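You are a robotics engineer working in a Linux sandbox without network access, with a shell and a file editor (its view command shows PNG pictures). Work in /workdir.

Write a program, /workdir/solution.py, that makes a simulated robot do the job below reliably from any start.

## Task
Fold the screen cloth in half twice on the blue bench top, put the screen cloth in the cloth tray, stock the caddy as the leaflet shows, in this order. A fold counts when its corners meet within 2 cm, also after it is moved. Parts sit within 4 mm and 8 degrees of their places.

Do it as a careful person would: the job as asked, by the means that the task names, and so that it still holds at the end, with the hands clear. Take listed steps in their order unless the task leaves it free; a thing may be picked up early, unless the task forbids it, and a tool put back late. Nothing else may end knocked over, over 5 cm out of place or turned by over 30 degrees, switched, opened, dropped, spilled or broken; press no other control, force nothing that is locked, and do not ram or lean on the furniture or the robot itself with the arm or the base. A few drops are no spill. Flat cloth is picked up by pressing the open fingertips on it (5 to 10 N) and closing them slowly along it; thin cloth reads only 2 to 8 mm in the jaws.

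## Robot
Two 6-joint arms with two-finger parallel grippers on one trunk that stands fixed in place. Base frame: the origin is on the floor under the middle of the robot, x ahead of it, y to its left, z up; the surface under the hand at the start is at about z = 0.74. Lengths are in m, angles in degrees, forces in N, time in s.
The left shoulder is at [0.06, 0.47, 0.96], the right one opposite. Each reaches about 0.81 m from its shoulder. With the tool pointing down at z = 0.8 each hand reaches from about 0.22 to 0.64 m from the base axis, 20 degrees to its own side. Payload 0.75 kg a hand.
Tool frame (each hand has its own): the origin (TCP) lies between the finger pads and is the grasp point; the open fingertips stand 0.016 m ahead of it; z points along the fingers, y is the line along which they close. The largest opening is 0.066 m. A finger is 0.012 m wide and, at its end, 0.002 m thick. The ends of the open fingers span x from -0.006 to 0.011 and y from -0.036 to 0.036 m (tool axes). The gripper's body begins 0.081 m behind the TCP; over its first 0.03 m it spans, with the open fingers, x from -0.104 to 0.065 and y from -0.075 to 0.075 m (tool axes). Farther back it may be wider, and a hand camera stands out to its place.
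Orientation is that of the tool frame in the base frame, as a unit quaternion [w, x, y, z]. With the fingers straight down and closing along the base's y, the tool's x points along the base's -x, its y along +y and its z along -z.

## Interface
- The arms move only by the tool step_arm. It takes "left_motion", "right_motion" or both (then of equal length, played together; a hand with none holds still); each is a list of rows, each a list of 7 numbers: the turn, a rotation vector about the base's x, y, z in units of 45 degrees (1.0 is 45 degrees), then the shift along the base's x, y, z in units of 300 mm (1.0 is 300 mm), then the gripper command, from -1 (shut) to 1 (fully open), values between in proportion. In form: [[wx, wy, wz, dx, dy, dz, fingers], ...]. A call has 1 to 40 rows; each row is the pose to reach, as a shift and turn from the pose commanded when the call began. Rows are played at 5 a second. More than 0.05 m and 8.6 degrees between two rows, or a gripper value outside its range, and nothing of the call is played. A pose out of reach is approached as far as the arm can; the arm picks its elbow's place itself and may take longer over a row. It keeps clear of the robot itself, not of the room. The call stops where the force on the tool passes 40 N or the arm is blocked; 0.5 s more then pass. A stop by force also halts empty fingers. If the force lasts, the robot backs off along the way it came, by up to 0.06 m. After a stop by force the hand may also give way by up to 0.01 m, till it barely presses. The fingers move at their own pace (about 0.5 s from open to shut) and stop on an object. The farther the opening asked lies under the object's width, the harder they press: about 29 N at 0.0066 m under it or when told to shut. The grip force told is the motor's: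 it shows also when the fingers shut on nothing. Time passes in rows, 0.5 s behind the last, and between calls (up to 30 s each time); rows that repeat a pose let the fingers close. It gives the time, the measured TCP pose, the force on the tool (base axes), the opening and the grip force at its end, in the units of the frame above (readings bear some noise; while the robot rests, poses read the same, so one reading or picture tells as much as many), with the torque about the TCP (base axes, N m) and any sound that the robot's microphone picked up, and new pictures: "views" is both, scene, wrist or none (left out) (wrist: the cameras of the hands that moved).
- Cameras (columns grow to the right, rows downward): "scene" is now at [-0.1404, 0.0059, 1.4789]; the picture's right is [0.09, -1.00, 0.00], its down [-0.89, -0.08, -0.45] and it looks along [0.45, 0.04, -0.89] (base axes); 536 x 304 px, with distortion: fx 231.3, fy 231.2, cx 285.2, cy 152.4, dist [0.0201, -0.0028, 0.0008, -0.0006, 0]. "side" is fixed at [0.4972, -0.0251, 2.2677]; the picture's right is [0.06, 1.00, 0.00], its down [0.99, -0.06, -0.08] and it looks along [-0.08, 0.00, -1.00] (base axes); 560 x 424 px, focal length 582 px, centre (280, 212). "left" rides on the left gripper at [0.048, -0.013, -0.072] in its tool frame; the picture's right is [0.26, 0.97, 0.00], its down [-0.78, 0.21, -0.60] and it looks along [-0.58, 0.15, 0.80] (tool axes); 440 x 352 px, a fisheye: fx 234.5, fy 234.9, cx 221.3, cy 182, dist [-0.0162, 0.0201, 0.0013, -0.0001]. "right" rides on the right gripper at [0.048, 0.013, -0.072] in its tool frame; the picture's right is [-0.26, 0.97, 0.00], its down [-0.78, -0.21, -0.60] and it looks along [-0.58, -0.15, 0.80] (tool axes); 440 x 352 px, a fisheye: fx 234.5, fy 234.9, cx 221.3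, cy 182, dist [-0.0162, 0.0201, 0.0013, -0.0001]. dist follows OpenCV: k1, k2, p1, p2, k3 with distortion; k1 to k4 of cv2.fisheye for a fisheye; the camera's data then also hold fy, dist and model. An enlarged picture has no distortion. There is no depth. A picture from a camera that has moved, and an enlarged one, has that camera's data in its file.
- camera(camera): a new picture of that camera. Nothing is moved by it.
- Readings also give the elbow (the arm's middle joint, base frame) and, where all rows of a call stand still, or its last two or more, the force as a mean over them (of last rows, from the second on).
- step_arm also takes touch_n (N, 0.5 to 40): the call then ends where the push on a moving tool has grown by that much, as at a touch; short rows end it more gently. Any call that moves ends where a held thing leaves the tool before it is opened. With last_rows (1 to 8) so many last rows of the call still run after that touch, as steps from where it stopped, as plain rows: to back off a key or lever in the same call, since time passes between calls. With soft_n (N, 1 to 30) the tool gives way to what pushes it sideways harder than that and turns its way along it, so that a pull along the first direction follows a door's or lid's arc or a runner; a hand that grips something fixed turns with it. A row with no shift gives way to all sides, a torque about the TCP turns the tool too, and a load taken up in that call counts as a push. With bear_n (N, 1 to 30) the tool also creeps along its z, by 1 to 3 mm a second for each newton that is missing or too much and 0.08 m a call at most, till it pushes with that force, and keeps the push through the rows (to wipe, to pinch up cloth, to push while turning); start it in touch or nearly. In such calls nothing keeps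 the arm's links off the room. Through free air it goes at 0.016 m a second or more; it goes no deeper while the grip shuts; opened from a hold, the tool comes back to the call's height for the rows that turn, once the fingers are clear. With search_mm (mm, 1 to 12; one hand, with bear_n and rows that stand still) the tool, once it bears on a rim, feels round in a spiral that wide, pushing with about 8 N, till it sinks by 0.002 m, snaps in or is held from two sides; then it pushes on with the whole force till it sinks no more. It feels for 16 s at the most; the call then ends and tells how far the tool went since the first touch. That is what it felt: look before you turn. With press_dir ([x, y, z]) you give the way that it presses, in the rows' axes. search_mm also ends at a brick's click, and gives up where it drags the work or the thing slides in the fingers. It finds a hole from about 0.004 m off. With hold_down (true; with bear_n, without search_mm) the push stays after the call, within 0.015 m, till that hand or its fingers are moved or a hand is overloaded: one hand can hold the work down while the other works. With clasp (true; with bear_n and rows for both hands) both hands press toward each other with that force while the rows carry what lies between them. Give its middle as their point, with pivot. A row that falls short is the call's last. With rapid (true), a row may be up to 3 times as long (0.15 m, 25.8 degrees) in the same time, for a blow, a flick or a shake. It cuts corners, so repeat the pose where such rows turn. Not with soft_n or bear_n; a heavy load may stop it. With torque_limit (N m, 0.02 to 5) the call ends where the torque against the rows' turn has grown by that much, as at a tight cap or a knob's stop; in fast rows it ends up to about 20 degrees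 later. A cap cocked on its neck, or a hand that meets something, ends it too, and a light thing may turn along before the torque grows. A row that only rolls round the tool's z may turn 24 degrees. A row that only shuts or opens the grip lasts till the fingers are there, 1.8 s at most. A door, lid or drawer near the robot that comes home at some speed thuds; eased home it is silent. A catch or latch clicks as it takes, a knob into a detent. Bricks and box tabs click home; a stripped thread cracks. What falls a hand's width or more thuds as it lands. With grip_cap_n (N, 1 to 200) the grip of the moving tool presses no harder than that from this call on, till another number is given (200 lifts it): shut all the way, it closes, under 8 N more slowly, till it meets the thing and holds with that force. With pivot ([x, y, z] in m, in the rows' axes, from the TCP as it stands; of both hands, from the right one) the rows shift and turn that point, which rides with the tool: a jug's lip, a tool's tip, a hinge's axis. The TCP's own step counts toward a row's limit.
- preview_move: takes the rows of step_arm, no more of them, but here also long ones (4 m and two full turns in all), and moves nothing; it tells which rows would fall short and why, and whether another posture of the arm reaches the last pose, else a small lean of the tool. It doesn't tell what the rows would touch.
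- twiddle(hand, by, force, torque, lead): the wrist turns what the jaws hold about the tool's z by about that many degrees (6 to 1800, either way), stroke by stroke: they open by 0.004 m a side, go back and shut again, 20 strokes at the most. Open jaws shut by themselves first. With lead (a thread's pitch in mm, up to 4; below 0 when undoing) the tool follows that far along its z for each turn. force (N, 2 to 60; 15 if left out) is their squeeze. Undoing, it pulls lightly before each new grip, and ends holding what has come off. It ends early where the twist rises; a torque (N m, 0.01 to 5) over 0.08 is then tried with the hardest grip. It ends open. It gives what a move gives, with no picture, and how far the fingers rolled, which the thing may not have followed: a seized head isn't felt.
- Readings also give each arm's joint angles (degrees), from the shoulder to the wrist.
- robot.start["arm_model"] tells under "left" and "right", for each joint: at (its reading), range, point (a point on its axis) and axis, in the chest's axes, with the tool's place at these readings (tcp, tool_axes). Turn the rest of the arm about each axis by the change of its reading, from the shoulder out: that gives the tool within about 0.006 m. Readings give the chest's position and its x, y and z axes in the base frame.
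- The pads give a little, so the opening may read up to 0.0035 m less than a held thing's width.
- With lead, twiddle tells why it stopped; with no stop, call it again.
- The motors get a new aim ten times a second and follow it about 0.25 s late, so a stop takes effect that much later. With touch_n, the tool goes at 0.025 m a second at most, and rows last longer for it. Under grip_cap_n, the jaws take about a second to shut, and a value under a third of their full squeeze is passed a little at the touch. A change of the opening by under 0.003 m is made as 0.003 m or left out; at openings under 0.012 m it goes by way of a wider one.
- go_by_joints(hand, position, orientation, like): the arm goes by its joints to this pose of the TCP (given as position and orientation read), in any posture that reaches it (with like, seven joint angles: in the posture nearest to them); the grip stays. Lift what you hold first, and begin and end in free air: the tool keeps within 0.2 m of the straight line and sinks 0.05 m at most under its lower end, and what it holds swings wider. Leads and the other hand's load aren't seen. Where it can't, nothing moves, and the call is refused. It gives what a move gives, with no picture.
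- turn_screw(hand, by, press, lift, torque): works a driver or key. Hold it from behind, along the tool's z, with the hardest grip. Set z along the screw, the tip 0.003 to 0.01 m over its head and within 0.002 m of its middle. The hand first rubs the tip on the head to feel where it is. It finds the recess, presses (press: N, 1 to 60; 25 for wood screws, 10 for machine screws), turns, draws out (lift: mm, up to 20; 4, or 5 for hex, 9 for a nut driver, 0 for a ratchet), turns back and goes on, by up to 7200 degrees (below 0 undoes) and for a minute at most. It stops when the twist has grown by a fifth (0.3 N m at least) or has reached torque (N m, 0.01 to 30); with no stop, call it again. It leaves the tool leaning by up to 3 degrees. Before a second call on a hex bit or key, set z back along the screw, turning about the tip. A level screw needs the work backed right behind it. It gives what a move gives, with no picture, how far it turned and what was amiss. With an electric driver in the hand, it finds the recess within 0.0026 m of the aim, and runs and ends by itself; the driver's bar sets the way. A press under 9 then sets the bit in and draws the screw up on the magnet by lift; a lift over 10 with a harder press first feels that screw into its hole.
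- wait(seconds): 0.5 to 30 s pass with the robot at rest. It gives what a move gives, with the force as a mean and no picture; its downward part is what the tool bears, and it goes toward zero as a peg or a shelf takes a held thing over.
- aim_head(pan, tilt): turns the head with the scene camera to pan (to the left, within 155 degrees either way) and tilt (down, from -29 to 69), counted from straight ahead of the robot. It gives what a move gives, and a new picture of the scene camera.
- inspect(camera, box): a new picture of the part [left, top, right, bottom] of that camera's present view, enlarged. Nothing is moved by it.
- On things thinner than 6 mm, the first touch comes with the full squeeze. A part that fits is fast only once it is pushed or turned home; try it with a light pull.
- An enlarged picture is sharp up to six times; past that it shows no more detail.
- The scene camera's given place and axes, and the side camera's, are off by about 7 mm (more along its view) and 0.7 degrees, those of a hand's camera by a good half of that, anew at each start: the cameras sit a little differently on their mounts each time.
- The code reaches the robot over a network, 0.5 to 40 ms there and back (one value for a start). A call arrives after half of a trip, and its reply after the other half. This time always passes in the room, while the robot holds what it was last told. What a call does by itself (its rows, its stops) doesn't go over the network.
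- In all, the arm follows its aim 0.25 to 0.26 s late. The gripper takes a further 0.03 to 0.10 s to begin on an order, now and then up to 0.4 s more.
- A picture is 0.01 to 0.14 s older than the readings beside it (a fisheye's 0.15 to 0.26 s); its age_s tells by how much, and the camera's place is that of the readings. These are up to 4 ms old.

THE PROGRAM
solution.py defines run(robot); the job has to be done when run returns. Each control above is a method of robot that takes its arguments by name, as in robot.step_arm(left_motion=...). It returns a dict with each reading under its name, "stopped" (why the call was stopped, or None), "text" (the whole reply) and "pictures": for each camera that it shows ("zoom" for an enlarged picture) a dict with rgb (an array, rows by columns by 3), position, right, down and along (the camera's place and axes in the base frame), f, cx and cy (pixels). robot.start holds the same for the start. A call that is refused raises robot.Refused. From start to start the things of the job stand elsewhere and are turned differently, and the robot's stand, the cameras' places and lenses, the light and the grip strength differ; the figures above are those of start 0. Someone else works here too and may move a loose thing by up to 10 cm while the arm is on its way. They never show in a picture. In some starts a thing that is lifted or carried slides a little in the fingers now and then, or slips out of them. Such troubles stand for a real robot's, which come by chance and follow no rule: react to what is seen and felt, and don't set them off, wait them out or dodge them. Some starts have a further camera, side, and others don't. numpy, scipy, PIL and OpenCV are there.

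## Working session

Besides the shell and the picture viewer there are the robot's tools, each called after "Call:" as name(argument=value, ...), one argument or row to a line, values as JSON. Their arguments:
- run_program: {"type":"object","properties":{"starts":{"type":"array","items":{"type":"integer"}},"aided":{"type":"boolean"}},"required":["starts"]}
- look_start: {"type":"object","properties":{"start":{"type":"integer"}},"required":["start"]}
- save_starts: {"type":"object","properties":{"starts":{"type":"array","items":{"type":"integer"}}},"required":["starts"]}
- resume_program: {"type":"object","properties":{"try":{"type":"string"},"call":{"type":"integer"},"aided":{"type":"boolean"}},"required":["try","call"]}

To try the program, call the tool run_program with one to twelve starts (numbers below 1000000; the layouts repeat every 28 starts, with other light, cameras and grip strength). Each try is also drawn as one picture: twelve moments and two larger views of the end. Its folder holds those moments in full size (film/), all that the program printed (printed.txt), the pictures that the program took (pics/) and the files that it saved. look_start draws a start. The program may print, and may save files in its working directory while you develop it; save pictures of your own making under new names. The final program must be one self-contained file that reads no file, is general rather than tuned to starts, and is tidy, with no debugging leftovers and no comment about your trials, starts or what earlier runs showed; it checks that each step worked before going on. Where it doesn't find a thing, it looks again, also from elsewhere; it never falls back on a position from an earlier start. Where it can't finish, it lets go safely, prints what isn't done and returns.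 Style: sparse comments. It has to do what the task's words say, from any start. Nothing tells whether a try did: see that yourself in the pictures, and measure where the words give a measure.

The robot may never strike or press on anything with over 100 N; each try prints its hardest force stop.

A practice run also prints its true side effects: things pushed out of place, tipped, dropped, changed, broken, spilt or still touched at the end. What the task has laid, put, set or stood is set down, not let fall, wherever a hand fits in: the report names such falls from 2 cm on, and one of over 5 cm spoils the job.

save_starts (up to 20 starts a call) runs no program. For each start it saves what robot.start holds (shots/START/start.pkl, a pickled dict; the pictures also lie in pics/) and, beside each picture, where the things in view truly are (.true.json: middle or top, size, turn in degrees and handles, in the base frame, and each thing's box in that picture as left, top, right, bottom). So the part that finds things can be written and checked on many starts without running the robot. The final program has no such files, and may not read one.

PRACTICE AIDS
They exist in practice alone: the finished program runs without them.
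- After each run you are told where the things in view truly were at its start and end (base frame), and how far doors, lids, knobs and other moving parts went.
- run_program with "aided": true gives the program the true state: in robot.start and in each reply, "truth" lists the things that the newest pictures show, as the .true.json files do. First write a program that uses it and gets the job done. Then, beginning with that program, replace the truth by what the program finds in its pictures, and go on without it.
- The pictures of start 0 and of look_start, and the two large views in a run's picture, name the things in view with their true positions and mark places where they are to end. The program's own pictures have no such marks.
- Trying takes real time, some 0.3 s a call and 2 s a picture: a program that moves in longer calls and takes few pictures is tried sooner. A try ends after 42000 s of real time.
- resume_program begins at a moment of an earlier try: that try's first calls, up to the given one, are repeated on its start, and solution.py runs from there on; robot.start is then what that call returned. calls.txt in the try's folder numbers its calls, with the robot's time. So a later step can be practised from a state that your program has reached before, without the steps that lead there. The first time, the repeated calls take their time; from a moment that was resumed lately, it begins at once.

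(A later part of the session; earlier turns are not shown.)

```bash
cd /workdir && cat src/a_base.py src/b_rig.py
```

```text
"""Fold the screen cloth twice, lay it in its tray and stock the cleaning caddy."""
import cv2
import numpy as np
from scipy.ndimage import gaussian_filter1d
from scipy.optimize import least_squares
from scipy.spatial import cKDTree
from scipy.spatial.transform import Rotation

HANDS = ("left", "right")
BENCH = 0.74
CLOTH_Z = BENCH + 0.001
CLOTH_SIDE = 0.30
TIP = 0.016
PAD_X = 0.003
FULL_GAP = 0.066
FRICTION = 4.5
STIFFNESS = 1300
UP = np.array([0.0, 0.0, 1.0])


class Failed(Exception):
    pass


def norm(v):
    return np.linalg.norm(v, axis=-1)


def unit(v):
    v = np.asarray(v, float)
    return v / (norm(v)[..., None] + 1e-12)


def left_of(v):
    return np.stack([-v[..., 1], v[..., 0]], -1)


def cross2(a, b):
    return a[..., 0] * b[..., 1] - a[..., 1] * b[..., 0]


def bearing(v):
    return np.degrees(np.arctan2(v[..., 1], v[..., 0]))


def toward(degrees):
    return np.stack([np.cos(np.radians(degrees)), np.sin(np.radians(degrees))], -1)


def wrap(degrees):
    return (degrees + 180) % 360 - 180


def at(xy, z):
    xy = np.asarray(xy, float)[..., :2]
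    return np.concatenate([xy, np.broadcast_to(z, xy.shape[:-1])[..., None]], -1)


def turn(v):
    return cv2.Rodrigues(np.asarray(v, float))[0]


def turn_of(R):
    return Rotation.from_matrix(R).as_rotvec()


def axes(pose):
    """A pose is x, y, z, heading of the tool's -x, tilt of the fingers toward it, roll."""
    h, t, r = np.radians(pose[3:6])
    return turn([0, 0, h]) @ turn([0, -t, 0]) @ turn([r, 0, 0]) @ np.diag([-1.0, 1.0, -1.0])


def pose_of(p, R):
    h, t, r = Rotation.from_matrix(R @ np.diag([-1.0, 1.0, -1.0])).as_euler("ZYX", degrees=True)
    return np.array([*p, h, -t, r])


def raised(pose, by):
    return np.asarray(pose, float) + [0, 0, by, 0, 0, 0]


def rigid_fit(a, b):
    """Angle in degrees and shift that lay the plane points a on b."""
    a0, b0 = a - a.mean(0), b - b.mean(0)
    angle = np.degrees(np.arctan2(cross2(a0, b0).sum(), (a0 * b0).sum()))
    return angle, b.mean(0) - spun(a.mean(0), angle)


def spun(xy, degrees):
    c, s = toward(degrees)
    return np.asarray(xy) @ np.array([[c, s], [-s, c]])


class View:
    """A picture with its lens; p and R are the camera's calibrated place and axes."""

    def __init__(self, picture, owner):
        self.owner = owner
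        self.rgb = np.asarray(picture["rgb"], np.float32)
        self.f = np.array([picture["f"], picture.get("fy", picture["f"])])
        self.centre = np.array([picture["cx"], picture["cy"]])
        self.lens, self.dist = picture.get("model"), picture.get("dist")
        R = Rotation.from_matrix(np.array([picture[k] for k in ("right", "down", "along")]).T).as_matrix()
        self.given = self.p, self.R = np.array(picture["position"], float), R
        self.size = np.array(self.rgb.shape[1::-1])

    def bend(self, d):
        x, y, z = d[..., 0], d[..., 1], d[..., 2]
        if self.lens == "fisheye":
            r = np.hypot(x, y) + 1e-12
            t = np.arctan2(r, z)
            return d[..., :2] * (t * np.polyval([*self.dist[::-1], 1], t * t) / r)[..., None]
        z = np.maximum(z, 1e-3)
        a, b = x / z, y / z
        if self.dist is None:
            return np.stack([a, b], -1)
        k1, k2, p1, p2, k3 = self.dist
        r2 = np.minimum(a * a + b * b, 4)
        m = 1 + r2 * (k1 + r2 * (k2 + r2 * k3))
        return np.stack([a * m + 2 * p1 * a * b + p2 * (r2 + 2 * a * a),
                         b * m + 2 * p2 * a * b + p1 * (r2 + 2 * b * b)], -1)

    def pixel(self, points):
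        return self.centre + self.f * self.bend((np.asarray(points) - self.p) @ self.R)

    def rays(self, pixels):
        want = (np.asarray(pixels, float) - self.centre) / self.f
        guess = want.copy()
        for _ in range(8):
            if self.lens == "fisheye":
                t = norm(guess)[..., None] + 1e-12
                d = np.concatenate([guess / t * np.sin(t), np.cos(t)], -1)
            else:
                d = at(guess, 1.0)
            guess += want - self.bend(d)
        return unit(d)

    def ground(self, pixels, z):
        return meet_level(self.p, self.R, self.rays(pixels), z)

    def shows(self, pixels, margin=2):
        return ((pixels >= margin) & (pixels < self.size - 1 - margin)).all(-1)


def meet_level(p, R, rays, z):
    d = rays @ R.T
    return p[:2] + d[..., :2] * ((z - p[2]) / np.minimum(d[..., 2], -1e-3))[..., None]


def sample(image, pixels, outside=0.0):
    flat = np.asarray(pixels, np.float32).reshape(-1, 2)
    n = len(flat)
    grid = np.concatenate([flat, np.zeros((1024 - n % 1024, 2), np.float32)]).reshape(-1, 1024, 2)
    out = cv2.remap(image, grid, None, cv2.INTER_LINEAR, borderValue=(outside,) * 4)
    return out.reshape((-1,) + image.shape[2:])[:n].reshape(pixels.shape[:-1] + image.shape[2:])


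def blur(image, sigma):
    return cv2.GaussianBlur(np.asarray(image, np.float32), (0, 0), sigma)


def disc(radius):
    return cv2.getStructuringElement(cv2.MORPH_ELLIPSE, (2 * radius + 1,) * 2)


def grown(mask, radius):
    change = cv2.dilate if radius > 0 else cv2.erode
    return change(mask.astype(np.uint8), disc(abs(radius))) > 0


class Arm:
    JOINTS = [0, 1, 3, 4, 5, 6]
    PLAY = np.radians([0.15, 0.85, 0.4, 0.12, 0.28, 0.1])
    REACH = 0.592

    def __init__(self, start, hand):
        model, chest = start["arm_model"][hand], np.array(start["chest position"])
        self.home = np.radians(model["at"])[self.JOINTS]
        self.range = np.radians(model["range"])[self.JOINTS]
        self.points = np.array(model["point"])[self.JOINTS] + chest
        self.dirs = unit(np.array(model["axis"])[self.JOINTS])
        self.tcp = np.array(model["tcp"]) + chest
        self.tool = Rotation.from_matrix(np.array(model["tool_axes"]).T).as_matrix()
        self.shoulder = self.points[1]
        self.hand_length = norm(self.tcp - self.points[4])
        self.slack = np.zeros(6)
        self.order = float(np.clip(start[hand + "_finger_gap"], 0, FULL_GAP))

    def chain(self, q):
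        R, t, points, dirs = np.eye(3), np.zeros(3), [], []
        for point, axis, angle in zip(self.points, self.dirs, q - self.home):
            points.append(R @ point + t)
            dirs.append(R @ axis)
            Q = turn(dirs[-1] * angle)
            R, t = Q @ R, Q @ (t - points[-1]) + points[-1]
        return R @ self.tcp + t, R @ self.tool, np.array(points), np.array(dirs)

    def forward(self, q):
        return self.chain(q)[:2]

    def inverse(self, p, R, q, reach=REACH + 0.012):
        wrist = p - R[:, 2] * self.hand_length - self.shoulder
        p = p - unit(wrist) * max(0.0, norm(wrist) - reach)
        for _ in range(40):
            here, now, points, dirs = self.chain(q)
            miss = np.r_[p - here, turn_of(R @ now.T)]
            if np.abs(miss).max() < 2e-5:
                break
            J = np.c_[np.cross(dirs, here - points), dirs].T
            step = np.linalg.solve(J.T @ J + 1e-6 * np.eye(6), J.T @ miss)
            q = q + step / max(1.0, np.abs(step).max() / 0.3)
        return q

    def stretch(self, pose):
        return norm(pose[:3] - axes(pose)[:, 2] * self.hand_length - self.shoulder)

    def outward(self, xy):
        return bearing(np.asarray(xy)[..., :2] - self.shoulder[:2])

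    def unwound(self, pose):
        """The same pose, its heading counted the way that the wrist can roll to it."""
        pose = np.array(pose, float)
        out = self.outward(pose)
        pose[3] = out + wrap(pose[3] - out)
        return pose


class Calibration:
    """Errors of the scene camera, the joints and the hand cameras, fitted to all that was seen."""
    SPAN = {"scene": slice(0, 6), "left": slice(6, 21), "right": slice(21, 36)}
    HAND_SPREAD = np.r_[[0.005] * 3, np.radians([0.4] * 3 + [1.5, 1, 1, 3, 3, 2]), [0.008] * 3]
    SPREAD = np.r_[[0.009] * 3, np.radians([0.7] * 3), HAND_SPREAD, HAND_SPREAD]

    def __init__(self, arms):
        self.arms, self.x, self.terms = arms, np.zeros(36), []

    def joint_error(self, hand, x=None):
        x = (self.x if x is None else x)[self.SPAN[hand]]
        arm = self.arms[hand]
        return x[6:12], x[12:] + arm.tcp - arm.forward(arm.home + x[6:12])[0]

    def carried(self, hand, q, p, R, x=None):
        """Where something truly is that the readings at joints q put at p, R."""
        offset, shift = self.joint_error(hand, x)
        (a, A), (b, B) = self.arms[hand].forward(q), self.arms[hand].forward(q + offset)
        return B @ A.T @ (p - a) + b + shift, B @ A.T @ R

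    def mounted(self, view, x):
        (p, R), error = view.given, x[self.SPAN[view.owner]]
        return p + R @ error[:3], R @ turn(error[3:6])

    def camera(self, view, x):
        p, R = self.mounted(view, x)
        return (p, R) if view.owner == "scene" else self.carried(view.owner, view.q, p, R, x)

    def place(self, view):
        view.p, view.R = self.camera(view, self.x)
        if view.owner != "scene":
            view.tool = self.carried(view.owner, view.q, *view.read_tool)
        return view

    def add_tips(self, view, tips, pixels):
        p, R = view.read_tool
        points, rays = p + tips @ R.T, view.rays(pixels)

        def miss(x):
            c, C = self.mounted(view, x)
            return np.cross(unit((points - c) @ C), rays)[:, :2].ravel() / 0.004
        self.terms.append(((view.owner,), miss))

    def add_shared(self, view, pixels, scene, scene_pixels, z, spread, across=None):
        """Points on a level that both views show; with across, only that direction is known."""
        rays, scene_rays = view.rays(pixels), scene.rays(scene_pixels)

        def miss(x):
            d = meet_level(*self.camera(view, x), rays, z) - meet_level(*self.camera(scene, x), scene_rays, z)
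            return (d.ravel() if across is None else (d * across).sum(1)) / spread
        self.terms.append(((view.owner, "scene"), miss))

    def add_pattern(self, view, pixels, pattern, z, spread):
        rays = view.rays(pixels)

        def miss(x):
            seen = meet_level(*self.camera(view, x), rays, z)
            angle, shift = rigid_fit(pattern, seen)
            return (spun(pattern, angle) + shift - seen).ravel() / spread
        self.terms.append(((view.owner,), miss))

    def add_touch(self, hand, q, tip, z):
        self.terms.append(((hand,), lambda x: (self.carried(hand, q, tip, np.eye(3), x)[0][2:] - z) / 0.0015))

    def solve(self, rounds=4):
        for _ in range(rounds):
            H, g = np.eye(36), self.x / self.SPREAD
            for owners, miss in self.terms:
                r = miss(self.x)
                J = np.zeros((len(r), 36))
                for i in np.concatenate([np.arange(36)[self.SPAN[o]] for o in owners]):
                    x = self.x.copy()
                    x[i] += 1e-3 * self.SPREAD[i]
                    J[:, i] = (miss(x) - r) / 1e-3
                w = 1 / (1 + (r / 1.5) ** 2)
                H, g = H + J.T @ (J * w[:, None]), g + J.T @ (r * w)
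            self.x = self.x - np.linalg.solve(H, g) * self.SPREAD


class Rig:
    """The robot in calibrated poses, with the play of its joints taken up."""

    def __init__(self, robot):
        self.robot, self.reading = robot, dict(robot.start)
        self.arms = {hand: Arm(robot.start, hand) for hand in HANDS}
        self.calibration = Calibration(self.arms)
        self.whole = View(robot.start["pictures"]["scene"], "scene")

    def note(self, reply):
        self.reading.update(reply)
        return reply

    def read_tool(self, hand):
        w, x, y, z = self.reading[hand + "_orientation"]
        return np.array(self.reading[hand + "_position"]), Rotation.from_quat([x, y, z, w]).as_matrix()

    def joints(self, hand):
        rough = np.radians(self.reading[hand + "_joint angles"])[Arm.JOINTS]
        return self.arms[hand].inverse(*self.read_tool(hand), rough)

    def pose(self, hand):
        true = self.calibration.carried(hand, self.joints(hand), *self.read_tool(hand))
        return self.arms[hand].unwound(pose_of(*true))

    def gap(self, hand):
        return self.reading[hand + "_finger_gap"]

    def aim_head(self, pan, tilt):
        self.whole = View(self.note(self.robot.aim_head(pan=pan, tilt=tilt))["pictures"]["scene"], "scene")

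    def scene(self):
        self.whole = View(self.robot.camera(camera="scene")["pictures"]["scene"], "scene")
        return self.calibration.place(self.whole)

    def zoom(self, points):
        """An enlarged scene picture that holds these points."""
        pixels = self.calibration.place(self.whole).pixel(np.reshape(points, (-1, 3)))
        size = self.whole.size
        half = size / 2 * np.clip(((np.ptp(pixels, axis=0) + 6) / size).max(), 1 / 6, 1)
        middle = np.clip((pixels.min(0) + pixels.max(0)) / 2, half, size - half)
        box = [int(v) for v in np.r_[middle - half, middle + half]]
        return self.calibration.place(View(self.robot.inspect(camera="scene", box=box)["pictures"]["zoom"], "scene"))

    def wrist(self, hand, box=None):
        if box is None:
            view = View(self.robot.camera(camera=hand)["pictures"][hand], hand)
        else:
            view = View(self.robot.inspect(camera=hand, box=[int(v) for v in box])["pictures"]["zoom"], hand)
        view.q, view.read_tool, view.gap = self.joints(hand), self.read_tool(hand), self.gap(hand)
        return self.calibration.place(view)

    def move(self, paths, gaps=None, pace=0.03, rest=1, **options):
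        """Leads each hand through its poses, all in step; False if the way was cut short."""
        paths = {h: np.array([self.pose(h)] + [self.arms[h].unwound(p) for p in np.reshape(path, (-1, 6))])
                 for h, path in paths.items()}
        length = np.max([np.maximum(norm(np.diff(p[:, :3], axis=0)) / pace, norm(np.diff(p[:, 3:], axis=0)) / 5.5)
                         for p in paths.values()], axis=0)
        marks = np.concatenate([k + np.linspace(0, 1, int(n) + 2)[1:] for k, n in enumerate(length)])
        marks = np.r_[marks, [marks[-1]] * rest]
        for hand, gap in (gaps or {}).items():
            self.arms[hand].order = gap
        for part in np.array_split(marks, (len(marks) + 39) // 40):
            motions, aims = {}, {}
            for hand, path in paths.items():
                poses = np.array([np.interp(part, np.arange(len(path)), column) for column in path.T]).T
                motions[hand + "_motion"], aims[hand] = self.rows(hand, poses)
            reply = self.note(self.robot.step_arm(**motions, **options))
            for hand, aim in aims.items():
                self.arms[hand].slack = np.clip(aim - self.joints(hand), -Arm.PLAY, Arm.PLAY)
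            if reply["stopped"]:
                return False
        return True

    def rows(self, hand, poses):
        arm, q, rows = self.arms[hand], self.joints(hand), []
        offset, shift = self.calibration.joint_error(hand)
        slack = arm.slack
        p0, R0 = arm.forward(q + slack)
        step = np.zeros(6)
        for pose in poses:
            q_next = arm.inverse(pose[:3] - shift, axes(pose), q + offset, Arm.REACH + 0.003) - offset
            slack, q = np.clip(slack + 8 * (q_next - q), -Arm.PLAY, Arm.PLAY), q_next
            p, R = arm.forward(q + slack)
            want = np.r_[turn_of(R @ R0.T), p - p0]
            change = np.r_[turn_of(turn(want[:3]) @ turn(step[:3]).T), want[3:] - step[3:]]
            change /= max(1.0, norm(change[:3]) / np.radians(8.4), norm(change[3:]) / 0.049)
            step = np.r_[turn_of(turn(change[:3]) @ turn(step[:3])), step[3:] + change[3:]]
            rows.append([*(step[:3] / (np.pi / 4)).tolist(), *(step[3:] / 0.3).tolist(), self.jaws(arm.order)])
        return rows, q + slack

    @staticmethod
    def jaws(gap):
        return float(np.clip(2 * gap / FULL_GAP - 1, -1, 1))

    def arrive(self, goals, gaps=None, drop=0.035, out=0.016):
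        """Comes down to the poses aslant, so that no joint turns back and the last step is followed exactly."""
        away = {}
        for hand, goal in goals.items():
            way = toward(self.arms[hand].outward(goal))
            away[hand] = np.r_[out * (0.4 * left_of(way) - way), drop, 0, 0, 0]
        if not (self.move({hand: goal + away[hand] for hand, goal in goals.items()}, gaps)
                and self.move({hand: goal + 0.4 * away[hand] for hand, goal in goals.items()}, pace=0.012)):
            return False
        return self.push({hand: self.steps_to(hand, goal, 2) for hand, goal in goals.items()})

    def steps_to(self, hand, goal, count):
        pose = self.pose(hand)
        step = np.r_[np.degrees(turn_of(axes(goal) @ axes(pose).T)), goal[:3] - pose[:3]]
        return [[*(step * min(1, k / count)), self.arms[hand].order] for k in range(1, count + 2)]

    def push(self, steps, **options):
        """Plain rows of turn (degrees), shift and opening, which keep whatever the hand bears on."""
        motions, aims = {}, {}
        for hand, rows in steps.items():
            arm, q, rows = self.arms[hand], self.joints(hand), np.reshape(rows, (-1, 7))
            motions[hand + "_motion"] = [[*(r[:3] / 45).tolist(), *(r[3:6] / 0.3).tolist(), self.jaws(r[6])] for r in rows]
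            p, R = arm.forward(q + arm.slack)
            aims[hand] = arm.inverse(p + rows[-1, 3:6], turn(np.radians(rows[-1, :3])) @ R, q + arm.slack)
            arm.order = rows[-1, 6]
        stopped = self.note(self.robot.step_arm(**motions, **options))["stopped"]
        for hand, aim in aims.items():
            self.arms[hand].slack = (aim - self.joints(hand)) * ("force" not in (stopped or ""))
        return not stopped

    def press(self, goals, force=6.0):
        """Lowers the hands till they bear on what lies under them; True if all do."""
        falling = dict(goals)
        for _ in range(14):
            before, steps = {h: self.pose(h) for h in falling}, {}
            for hand, goal in falling.items():
                missing = FRICTION + force - self.reading[hand + "_force"][2]
                step = np.clip(before[hand][2] - goal[2], 0, 0.012) + np.clip(missing / STIFFNESS, 0.001, 0.003)
                level = np.degrees(turn_of(axes(goal) @ axes(before[hand]).T)) * [0.5, 0.5, 0]
                steps[hand] = [*np.clip(level, -0.5, 0.5), 0, 0, -step, self.arms[hand].order]
            if not self.push(steps):
                return False
            for hand, row in steps.items():
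                stalled = before[hand][2] - self.pose(hand)[2] < -0.6 * row[5]
                if stalled and self.reading[hand + "_force"][2] > FRICTION + force - 1:
                    del falling[hand]
            if not falling:
                return True
        return False

    def grip(self, gaps, rows=1, rest=0, **options):
        motions = {}
        for hand, gap in gaps.items():
            steps = np.r_[np.linspace(self.arms[hand].order, gap, rows + 1)[1:], [gap] * rest]
            motions[hand + "_motion"] = [[0.0] * 6 + [self.jaws(g)] for g in steps]
            self.arms[hand].order = gap
        return self.note(self.robot.step_arm(**motions, **options))
```

```bash
cd /workdir && cat src/c_see.py src/c_room.py exp/d_g.py
```

```text
FINGER_RIM = np.array([[0.0108, 0.0068, 0.005], [0.0082, 0.0005, TIP], [-0.0023, 0.0, TIP], [-0.0062, 0.001, 0.005]])


def find_tips(views):
    """The outer corners of the two open fingertips: tool points and their pixels."""
    view = views[-1]
    (p, R), (c, C) = view.read_tool, view.given
    light = blur(np.log(np.max([v.rgb.max(2) for v in views], axis=0) + 20), 0.7)
    shifts = np.stack(np.meshgrid(*[np.arange(-24, 24.1, 0.5)] * 2), -1).reshape(-1, 2)
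    tips, pixels = [], []
    for side in (-1, 1):
        rim = (FINGER_RIM + [0, view.gap / 2, 0]) * [1, side, 1]
        rim_pixels = view.centre + view.f * view.bend((p + rim @ R.T - c) @ C)
        score = 0
        for a, b in zip(rim_pixels[:-1], rim_pixels[1:]):
            out = left_of(unit(b - a)) * -np.sign(cross2(b - a, rim_pixels.mean(0) - a))
            line = np.linspace(a, b, 10)[1:-1] + shifts[:, None]
            score = score + np.minimum(sample(light, line + 1.2 * out) - sample(light, line - 1.2 * out), 0.8).mean(1)
        if score.max() < 0.8:
            return None
        tips.append(rim[1])
        pixels.append(rim_pixels[1] + shifts[score.argmax()])
    return np.array(tips), np.array(pixels)


def yellow(rgb):
    r, g, b = np.moveaxis(rgb, -1, 0)
    return (g - b > 0.2 * g + 12) & (g > 0.64 * r) & (g < 1.08 * r) & (r > 0.42 * np.percentile(r, 97))


def blue(rgb):
    r, g, b = np.moveaxis(rgb, -1, 0)
    return (b - r > 0.3 * b + 6) & (b > 1.1 * g) & (g > 1.1 * r)


def largest(mask):
    count, labels, stats, _ = cv2.connectedComponentsWithStats(mask.astype(np.uint8))
    return labels == 1 + stats[1:, cv2.CC_STAT_AREA].argmax() if count > 1 else np.zeros_like(mask, bool)


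def cloth_rim(view, mask=None):
    """Pixels where the cloth borders on the bench, and their outward directions."""
    rgb = blur(view.rgb, 0.8)
    mask = largest(yellow(rgb)) if mask is None else mask
    contours = cv2.findContours(mask.astype(np.uint8), cv2.RETR_EXTERNAL, cv2.CHAIN_APPROX_NONE)[0]
    if not contours:
        return np.zeros((0, 2)), np.zeros((0, 2))
    rim = gaussian_filter1d(max(contours, key=len)[:, 0].astype(float), 1.5, axis=0, mode="wrap")
    out = left_of(unit(np.roll(rim, -3, 0) - np.roll(rim, 3, 0)))
    steps = np.arange(-4, 4.1, 0.25)
    across = sample(rgb[..., 0] - rgb[..., 2], rim[:, None] + out[:, None] * steps[:, None])
    inner, outer = across[:, :4].mean(1, keepdims=True), across[:, -4:].mean(1, keepdims=True)
    share = np.clip((across - outer) / np.maximum(inner - outer, 1), 0, 1).mean(1)
    good = (sample(blue(rgb).astype(np.float32), rim + 4 * out) > 0.9) & view.shows(rim, 6)
    return (rim + out * (8.25 * share - 4.125)[:, None])[good], out[good]


def rim_on_bench(view, pixels, out):
    points = view.ground(pixels, CLOTH_Z)
    along = unit(view.ground(pixels + left_of(out), CLOTH_Z) - points)
    normals = left_of(along)
    return points, normals * np.sign((normals * (view.ground(pixels + out, CLOTH_Z) - points)).sum(1))[:, None]


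def match_rim(rig, view, scene):
    """Ties a hand camera to the scene camera by the cloth's rim; False if they do not agree."""
    calibration = rig.calibration
    scene_pixels, scene_out = cloth_rim(scene)
    pixels, out = cloth_rim(view)
    if min(len(pixels), len(scene_pixels)) < 60:
        return False
    known, known_normals = rim_on_bench(calibration.place(scene), scene_pixels, scene_out)
    keep = np.linspace(0, len(pixels) - 1, 60).astype(int)
    pixels, out = pixels[keep], out[keep]
    tree = cKDTree(np.c_[known, 0.04 * known_normals])
    before = calibration.x.copy(), list(calibration.terms)
    for reach, spread in ((0.06, 0.02), (0.025, 0.008), (0.012, 0.003)):
        points, normals = rim_on_bench(calibration.place(view), pixels, out)
        distance, nearest = tree.query(np.c_[points, 0.04 * normals])
        good = distance < reach
        if good.sum() < 20:
            calibration.x, calibration.terms = before
            return False
        calibration.terms = list(before[1])
        calibration.add_shared(view, pixels[good], scene, scene_pixels[nearest[good]], CLOTH_Z, spread,
                               known_normals[nearest[good]])
        calibration.solve(2)
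    calibration.place(scene)
    return True


def quad_corners(points, normals):
    """Corners, anticlockwise, of the four-sided rim; None if a side is missing."""
    if len(points) < 40:
        return None
    angle = np.degrees(np.angle(np.exp(4j * np.radians(bearing(normals))).sum())) / 4
    sides = []
    for out in toward(angle + np.array([0, 90, 180, 270])):
        side = points[normals @ out > 0.85]
        if len(side) < 8:
            return None
        sides.append((out, side[np.abs(side @ out - np.median(side @ out)) < 0.02]))
    corners = []
    for pair in zip(sides, sides[1:] + sides[:1]):
        corner = sum(out * np.median(side @ out) for out, side in pair)
        for _ in range(2):
            lines = []
            for out, side in pair:
                if len(side) < 5:
                    return None
                far = norm(side - corner)
                near = side[far < max(0.07, 2.5 * far.min())].astype(np.float32)
                dx, dy, x, y = cv2.fitLine(near if len(near) > 4 else side.astype(np.float32), cv2.DIST_L1, 0, 1e-4, 1e-3)[:, 0]
                lines.append(([-dy, dx], dx * y - dy * x))
            corner = np.linalg.lstsq(*map(np.array, zip(*lines)), rcond=None)[0]
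        corners.append(corner)
    return np.array(corners, float)


def block(low, high, step=0.016):
    sides = [np.linspace(a, b, int(np.ceil((b - a) / step)) + 1) for a, b in zip(low, high)]
    return np.stack(np.meshgrid(*sides), -1).reshape(-1, 3)


FINGER = np.array([[TIP, 0.006, 0.002], [-0.007, 0.013, 0.012], [-0.027, 0.020, 0.022], [-0.037, 0.024, 0.026],
                   [-0.050, 0.030, 0.028], [-0.075, 0.022, 0.028]])
BODY = {hand: np.vstack([block([-0.022, -0.077, -0.074], [0.022, 0.077, -0.074]),
                         block([-0.037, -0.077, -0.094], [0.033, 0.077, -0.094]),
                         block([0.041, y - 0.014, -0.097], [0.069, y + 0.014, -0.069], 0.028),
                         block([-0.115, -0.022, -0.14], [-0.06, 0.022, -0.097], 0.028),
                         *[at(0.037 * toward(np.arange(0, 360, 45)), z) for z in (-0.12, -0.15, -0.18)]])
        for hand, y in zip(HANDS, (-0.016, 0.016))}


def hand_points(hand, gap):
    """Points on the hand's outside, in its tool frame."""
    levels = np.arange(TIP, -0.076, -0.0113)
    wide, thick = (np.interp(-levels, -FINGER[:, 0], FINGER[:, k]) for k in (1, 2))
    fingers = [np.c_[PAD_X + x * wide, side * (gap / 2 + y * thick), levels]
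               for side in (-1, 1) for x, y in ((-1, 0.2), (-1, 1), (0, 1), (1, 1), (1, 0.2))]
    return np.vstack([*fingers, BODY[hand]])


class Solid:
    """An upright box with rounded corners; without sides it is a cylinder."""

    def __init__(self, centre, top, sides=(0, 0), radius=0.0, angle=0.0):
        self.centre, self.top, self.angle = np.array(centre[:2], float), top, angle
        self.half, self.radius = np.array(sides) / 2, radius

    def distance(self, points):
        out = np.abs(spun(points[..., :2] - self.centre, -self.angle)) - self.half
        beside = norm(np.maximum(out, 0)) + np.minimum(out.max(-1), 0) - self.radius
        above = points[..., 2] - self.top
        return np.hypot(np.maximum(beside, 0), np.maximum(above, 0)) + np.minimum(np.maximum(beside, above), 0)


TRUNK = Solid((0, 0), 0.84, (0.36, 1.4))


def clearance(points, solids):
    return min([0.1] + [solid.distance(points).min() for solid in solids])


def swept(hand, poses, gap):
    points = hand_points(hand, gap)
    return np.vstack([points @ axes(pose).T + pose[:3] for pose in poses])


HALF = CLOTH_SIDE / 2
EASY_REACH = 0.582
SPAN = CLOTH_SIDE - 0.036
LAYING = np.array([[0.092, 0.175], [0.087, 0.150], [0.062, 0.125], [-0.010, 0.065], [-0.055, 0.032]])
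FLIPPED = False


class Frame:
    """Plane axes of the folded cloth: u along the strip away from the robot, v toward its open edge."""

    def __init__(self, origin, angle):
        self.origin, self.angle = np.array(origin[:2], float), angle
        self.u = toward(angle)
        self.v = left_of(self.u)

    def xy(self, s, t=0.0):
        return self.origin + np.multiply.outer(s, self.u) + np.multiply.outer(t, self.v)

    def local(self, xy):
        return spun(np.asarray(xy)[..., :2] - self.origin, -self.angle)


def tip_of(pose):
    return pose[:3] + axes(pose) @ [PAD_X, 0, TIP]


def incline(pose):
    return np.degrees(np.arccos(-axes(pose)[2, 2]))


def fingers_at(arm, xy, z, heading, tilt=0.0, lean=0.0, level=0.0):
    """The pose with the fingertips at a point, z over the bench; lean tips the wrist leftward.

    For more reach it is tilted by up to level degrees more, then inclined toward the shoulder.
    """
    inward = -toward(arm.outward(xy))
    way = -np.sign(inward @ toward(heading))
    for more in np.arange(0, 60, 1.5):
        R = axes([0, 0, 0, heading, tilt + way * min(more, level), 0])
        R = turn(at(left_of(inward) * np.radians(max(0, more - level)), 0)) @ turn(at(toward(heading) * -np.radians(lean), 0)) @ R
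        tcp = at(xy, BENCH + z + 0.005 * abs(R[2, 0])) - R @ [PAD_X, 0, TIP]
        if norm(tcp - R[:, 2] * arm.hand_length - arm.shoulder) < EASY_REACH:
            break
    return pose_of(tcp, R)


def hanging(rig, frame, t, z, span=SPAN):
    """Both hands at the ends of the cloth's middle line."""
    return {hand: fingers_at(rig.arms[hand], frame.xy(side * span / 2, t), z, frame.angle + 90 + 90 * side,
                             level=45 if z < 0.01 else 18 * (side > 0)) for hand, side in zip(HANDS, (1, -1))}


def closed_corner(rig, frame, s, t, z):
    return fingers_at(rig.arms["right"], frame.xy(s, t), z, frame.angle, lean=-8 if FLIPPED else -24)


def open_corner(rig, frame, s, t, z, lean=0.0):
    if FLIPPED:
        return fingers_at(rig.arms["left"], frame.xy(s, t), z, frame.angle + 90, -4, -lean, 25)
    return fingers_at(rig.arms["left"], frame.xy(s, t), z, frame.angle - 90, 25, lean, 15)


def across(rig, frame, s, t, z, lean=0.0):
    return fingers_at(rig.arms["left"], frame.xy(s, t), z, frame.angle - 90, 4, lean, 35)


def apart(poses, gaps):
    left, right = (swept(hand, [poses[hand]], gaps[hand]) for hand in HANDS)
    return cKDTree(left).query(right)[0].min()


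def strip_merit(rig, frame, solids, edge, say=False):
    """The least clearance of cloth and hands, less a toll for long reaches."""
    outline = frame.xy(*block([-HALF, -0.08, 0], [HALF, 0.08, 0], 0.02)[:, :2].T)
    room = [clearance(at(outline, CLOTH_Z), solids) + 0.01, outline[:, 0].min() - edge + 0.01]
    if min(room) < 0.005:
        return min(room) - 1
    lays = [hanging(rig, frame, t, z) for t, z in LAYING[[1, -1]]]
    toll, most = 0, []
    for hand, gap, free, poses in (
            ("left", 0.04, 18, [lay["left"] for lay in lays]), ("right", 0.01, 25, [lay["right"] for lay in lays]),
            ("right", 0.02, 36, [closed_corner(rig, frame, s, -0.06, z) for s, z in ((-0.132, 0.014), (0.05, 0.06), (0.095, 0.02))]),
            ("left", FULL_GAP, 26, [open_corner(rig, frame, s, 0.052, 0) for s in (-0.12, 0.12)]),
            ("left", FULL_GAP, 10, [across(rig, frame, 0.12, 0.01, 0)])):
        room.append(clearance(swept(hand, poses, gap), solids))
        most.append(max(map(incline, poses)))
        toll += max(0, most[-1] - free) ** 2 * 2e-5 + max(0, max(map(rig.arms[hand].stretch, poses)) - EASY_REACH)
    if FLIPPED:
        toll += 0.003 * max(0, frame.angle + 90 - rig.arms["left"].outward(frame.xy(-0.12, 0.065)) - 168)
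    if say:
        return "inc " + " ".join("%.0f" % m for m in most) + " room " + " ".join("%.0f" % (1000 * r) for r in room)
    return min(*room, 0.03) - toll


def plan_strip(rig, near, solids, edge):
    def merit(place):
        return strip_merit(rig, Frame(place[:2], place[2]), solids, edge)
    places = block([0.35, near[1] - 0.08, 0], [0.5, near[1] + 0.04, 0], 0.03)
    found = [max((place + [0, 0, angle] for place in places), key=merit) for angle in (5, 20, 35)]
    for step in (0.015, 0.008, 0.004):
        changes = block([-1] * 3, [1] * 3, 1) * [step, step, 400 * step]
        found = [max(place + changes, key=merit) for place in found]
    best = max(found, key=merit)
    return Frame(best[:2], best[2]), merit(best)
```

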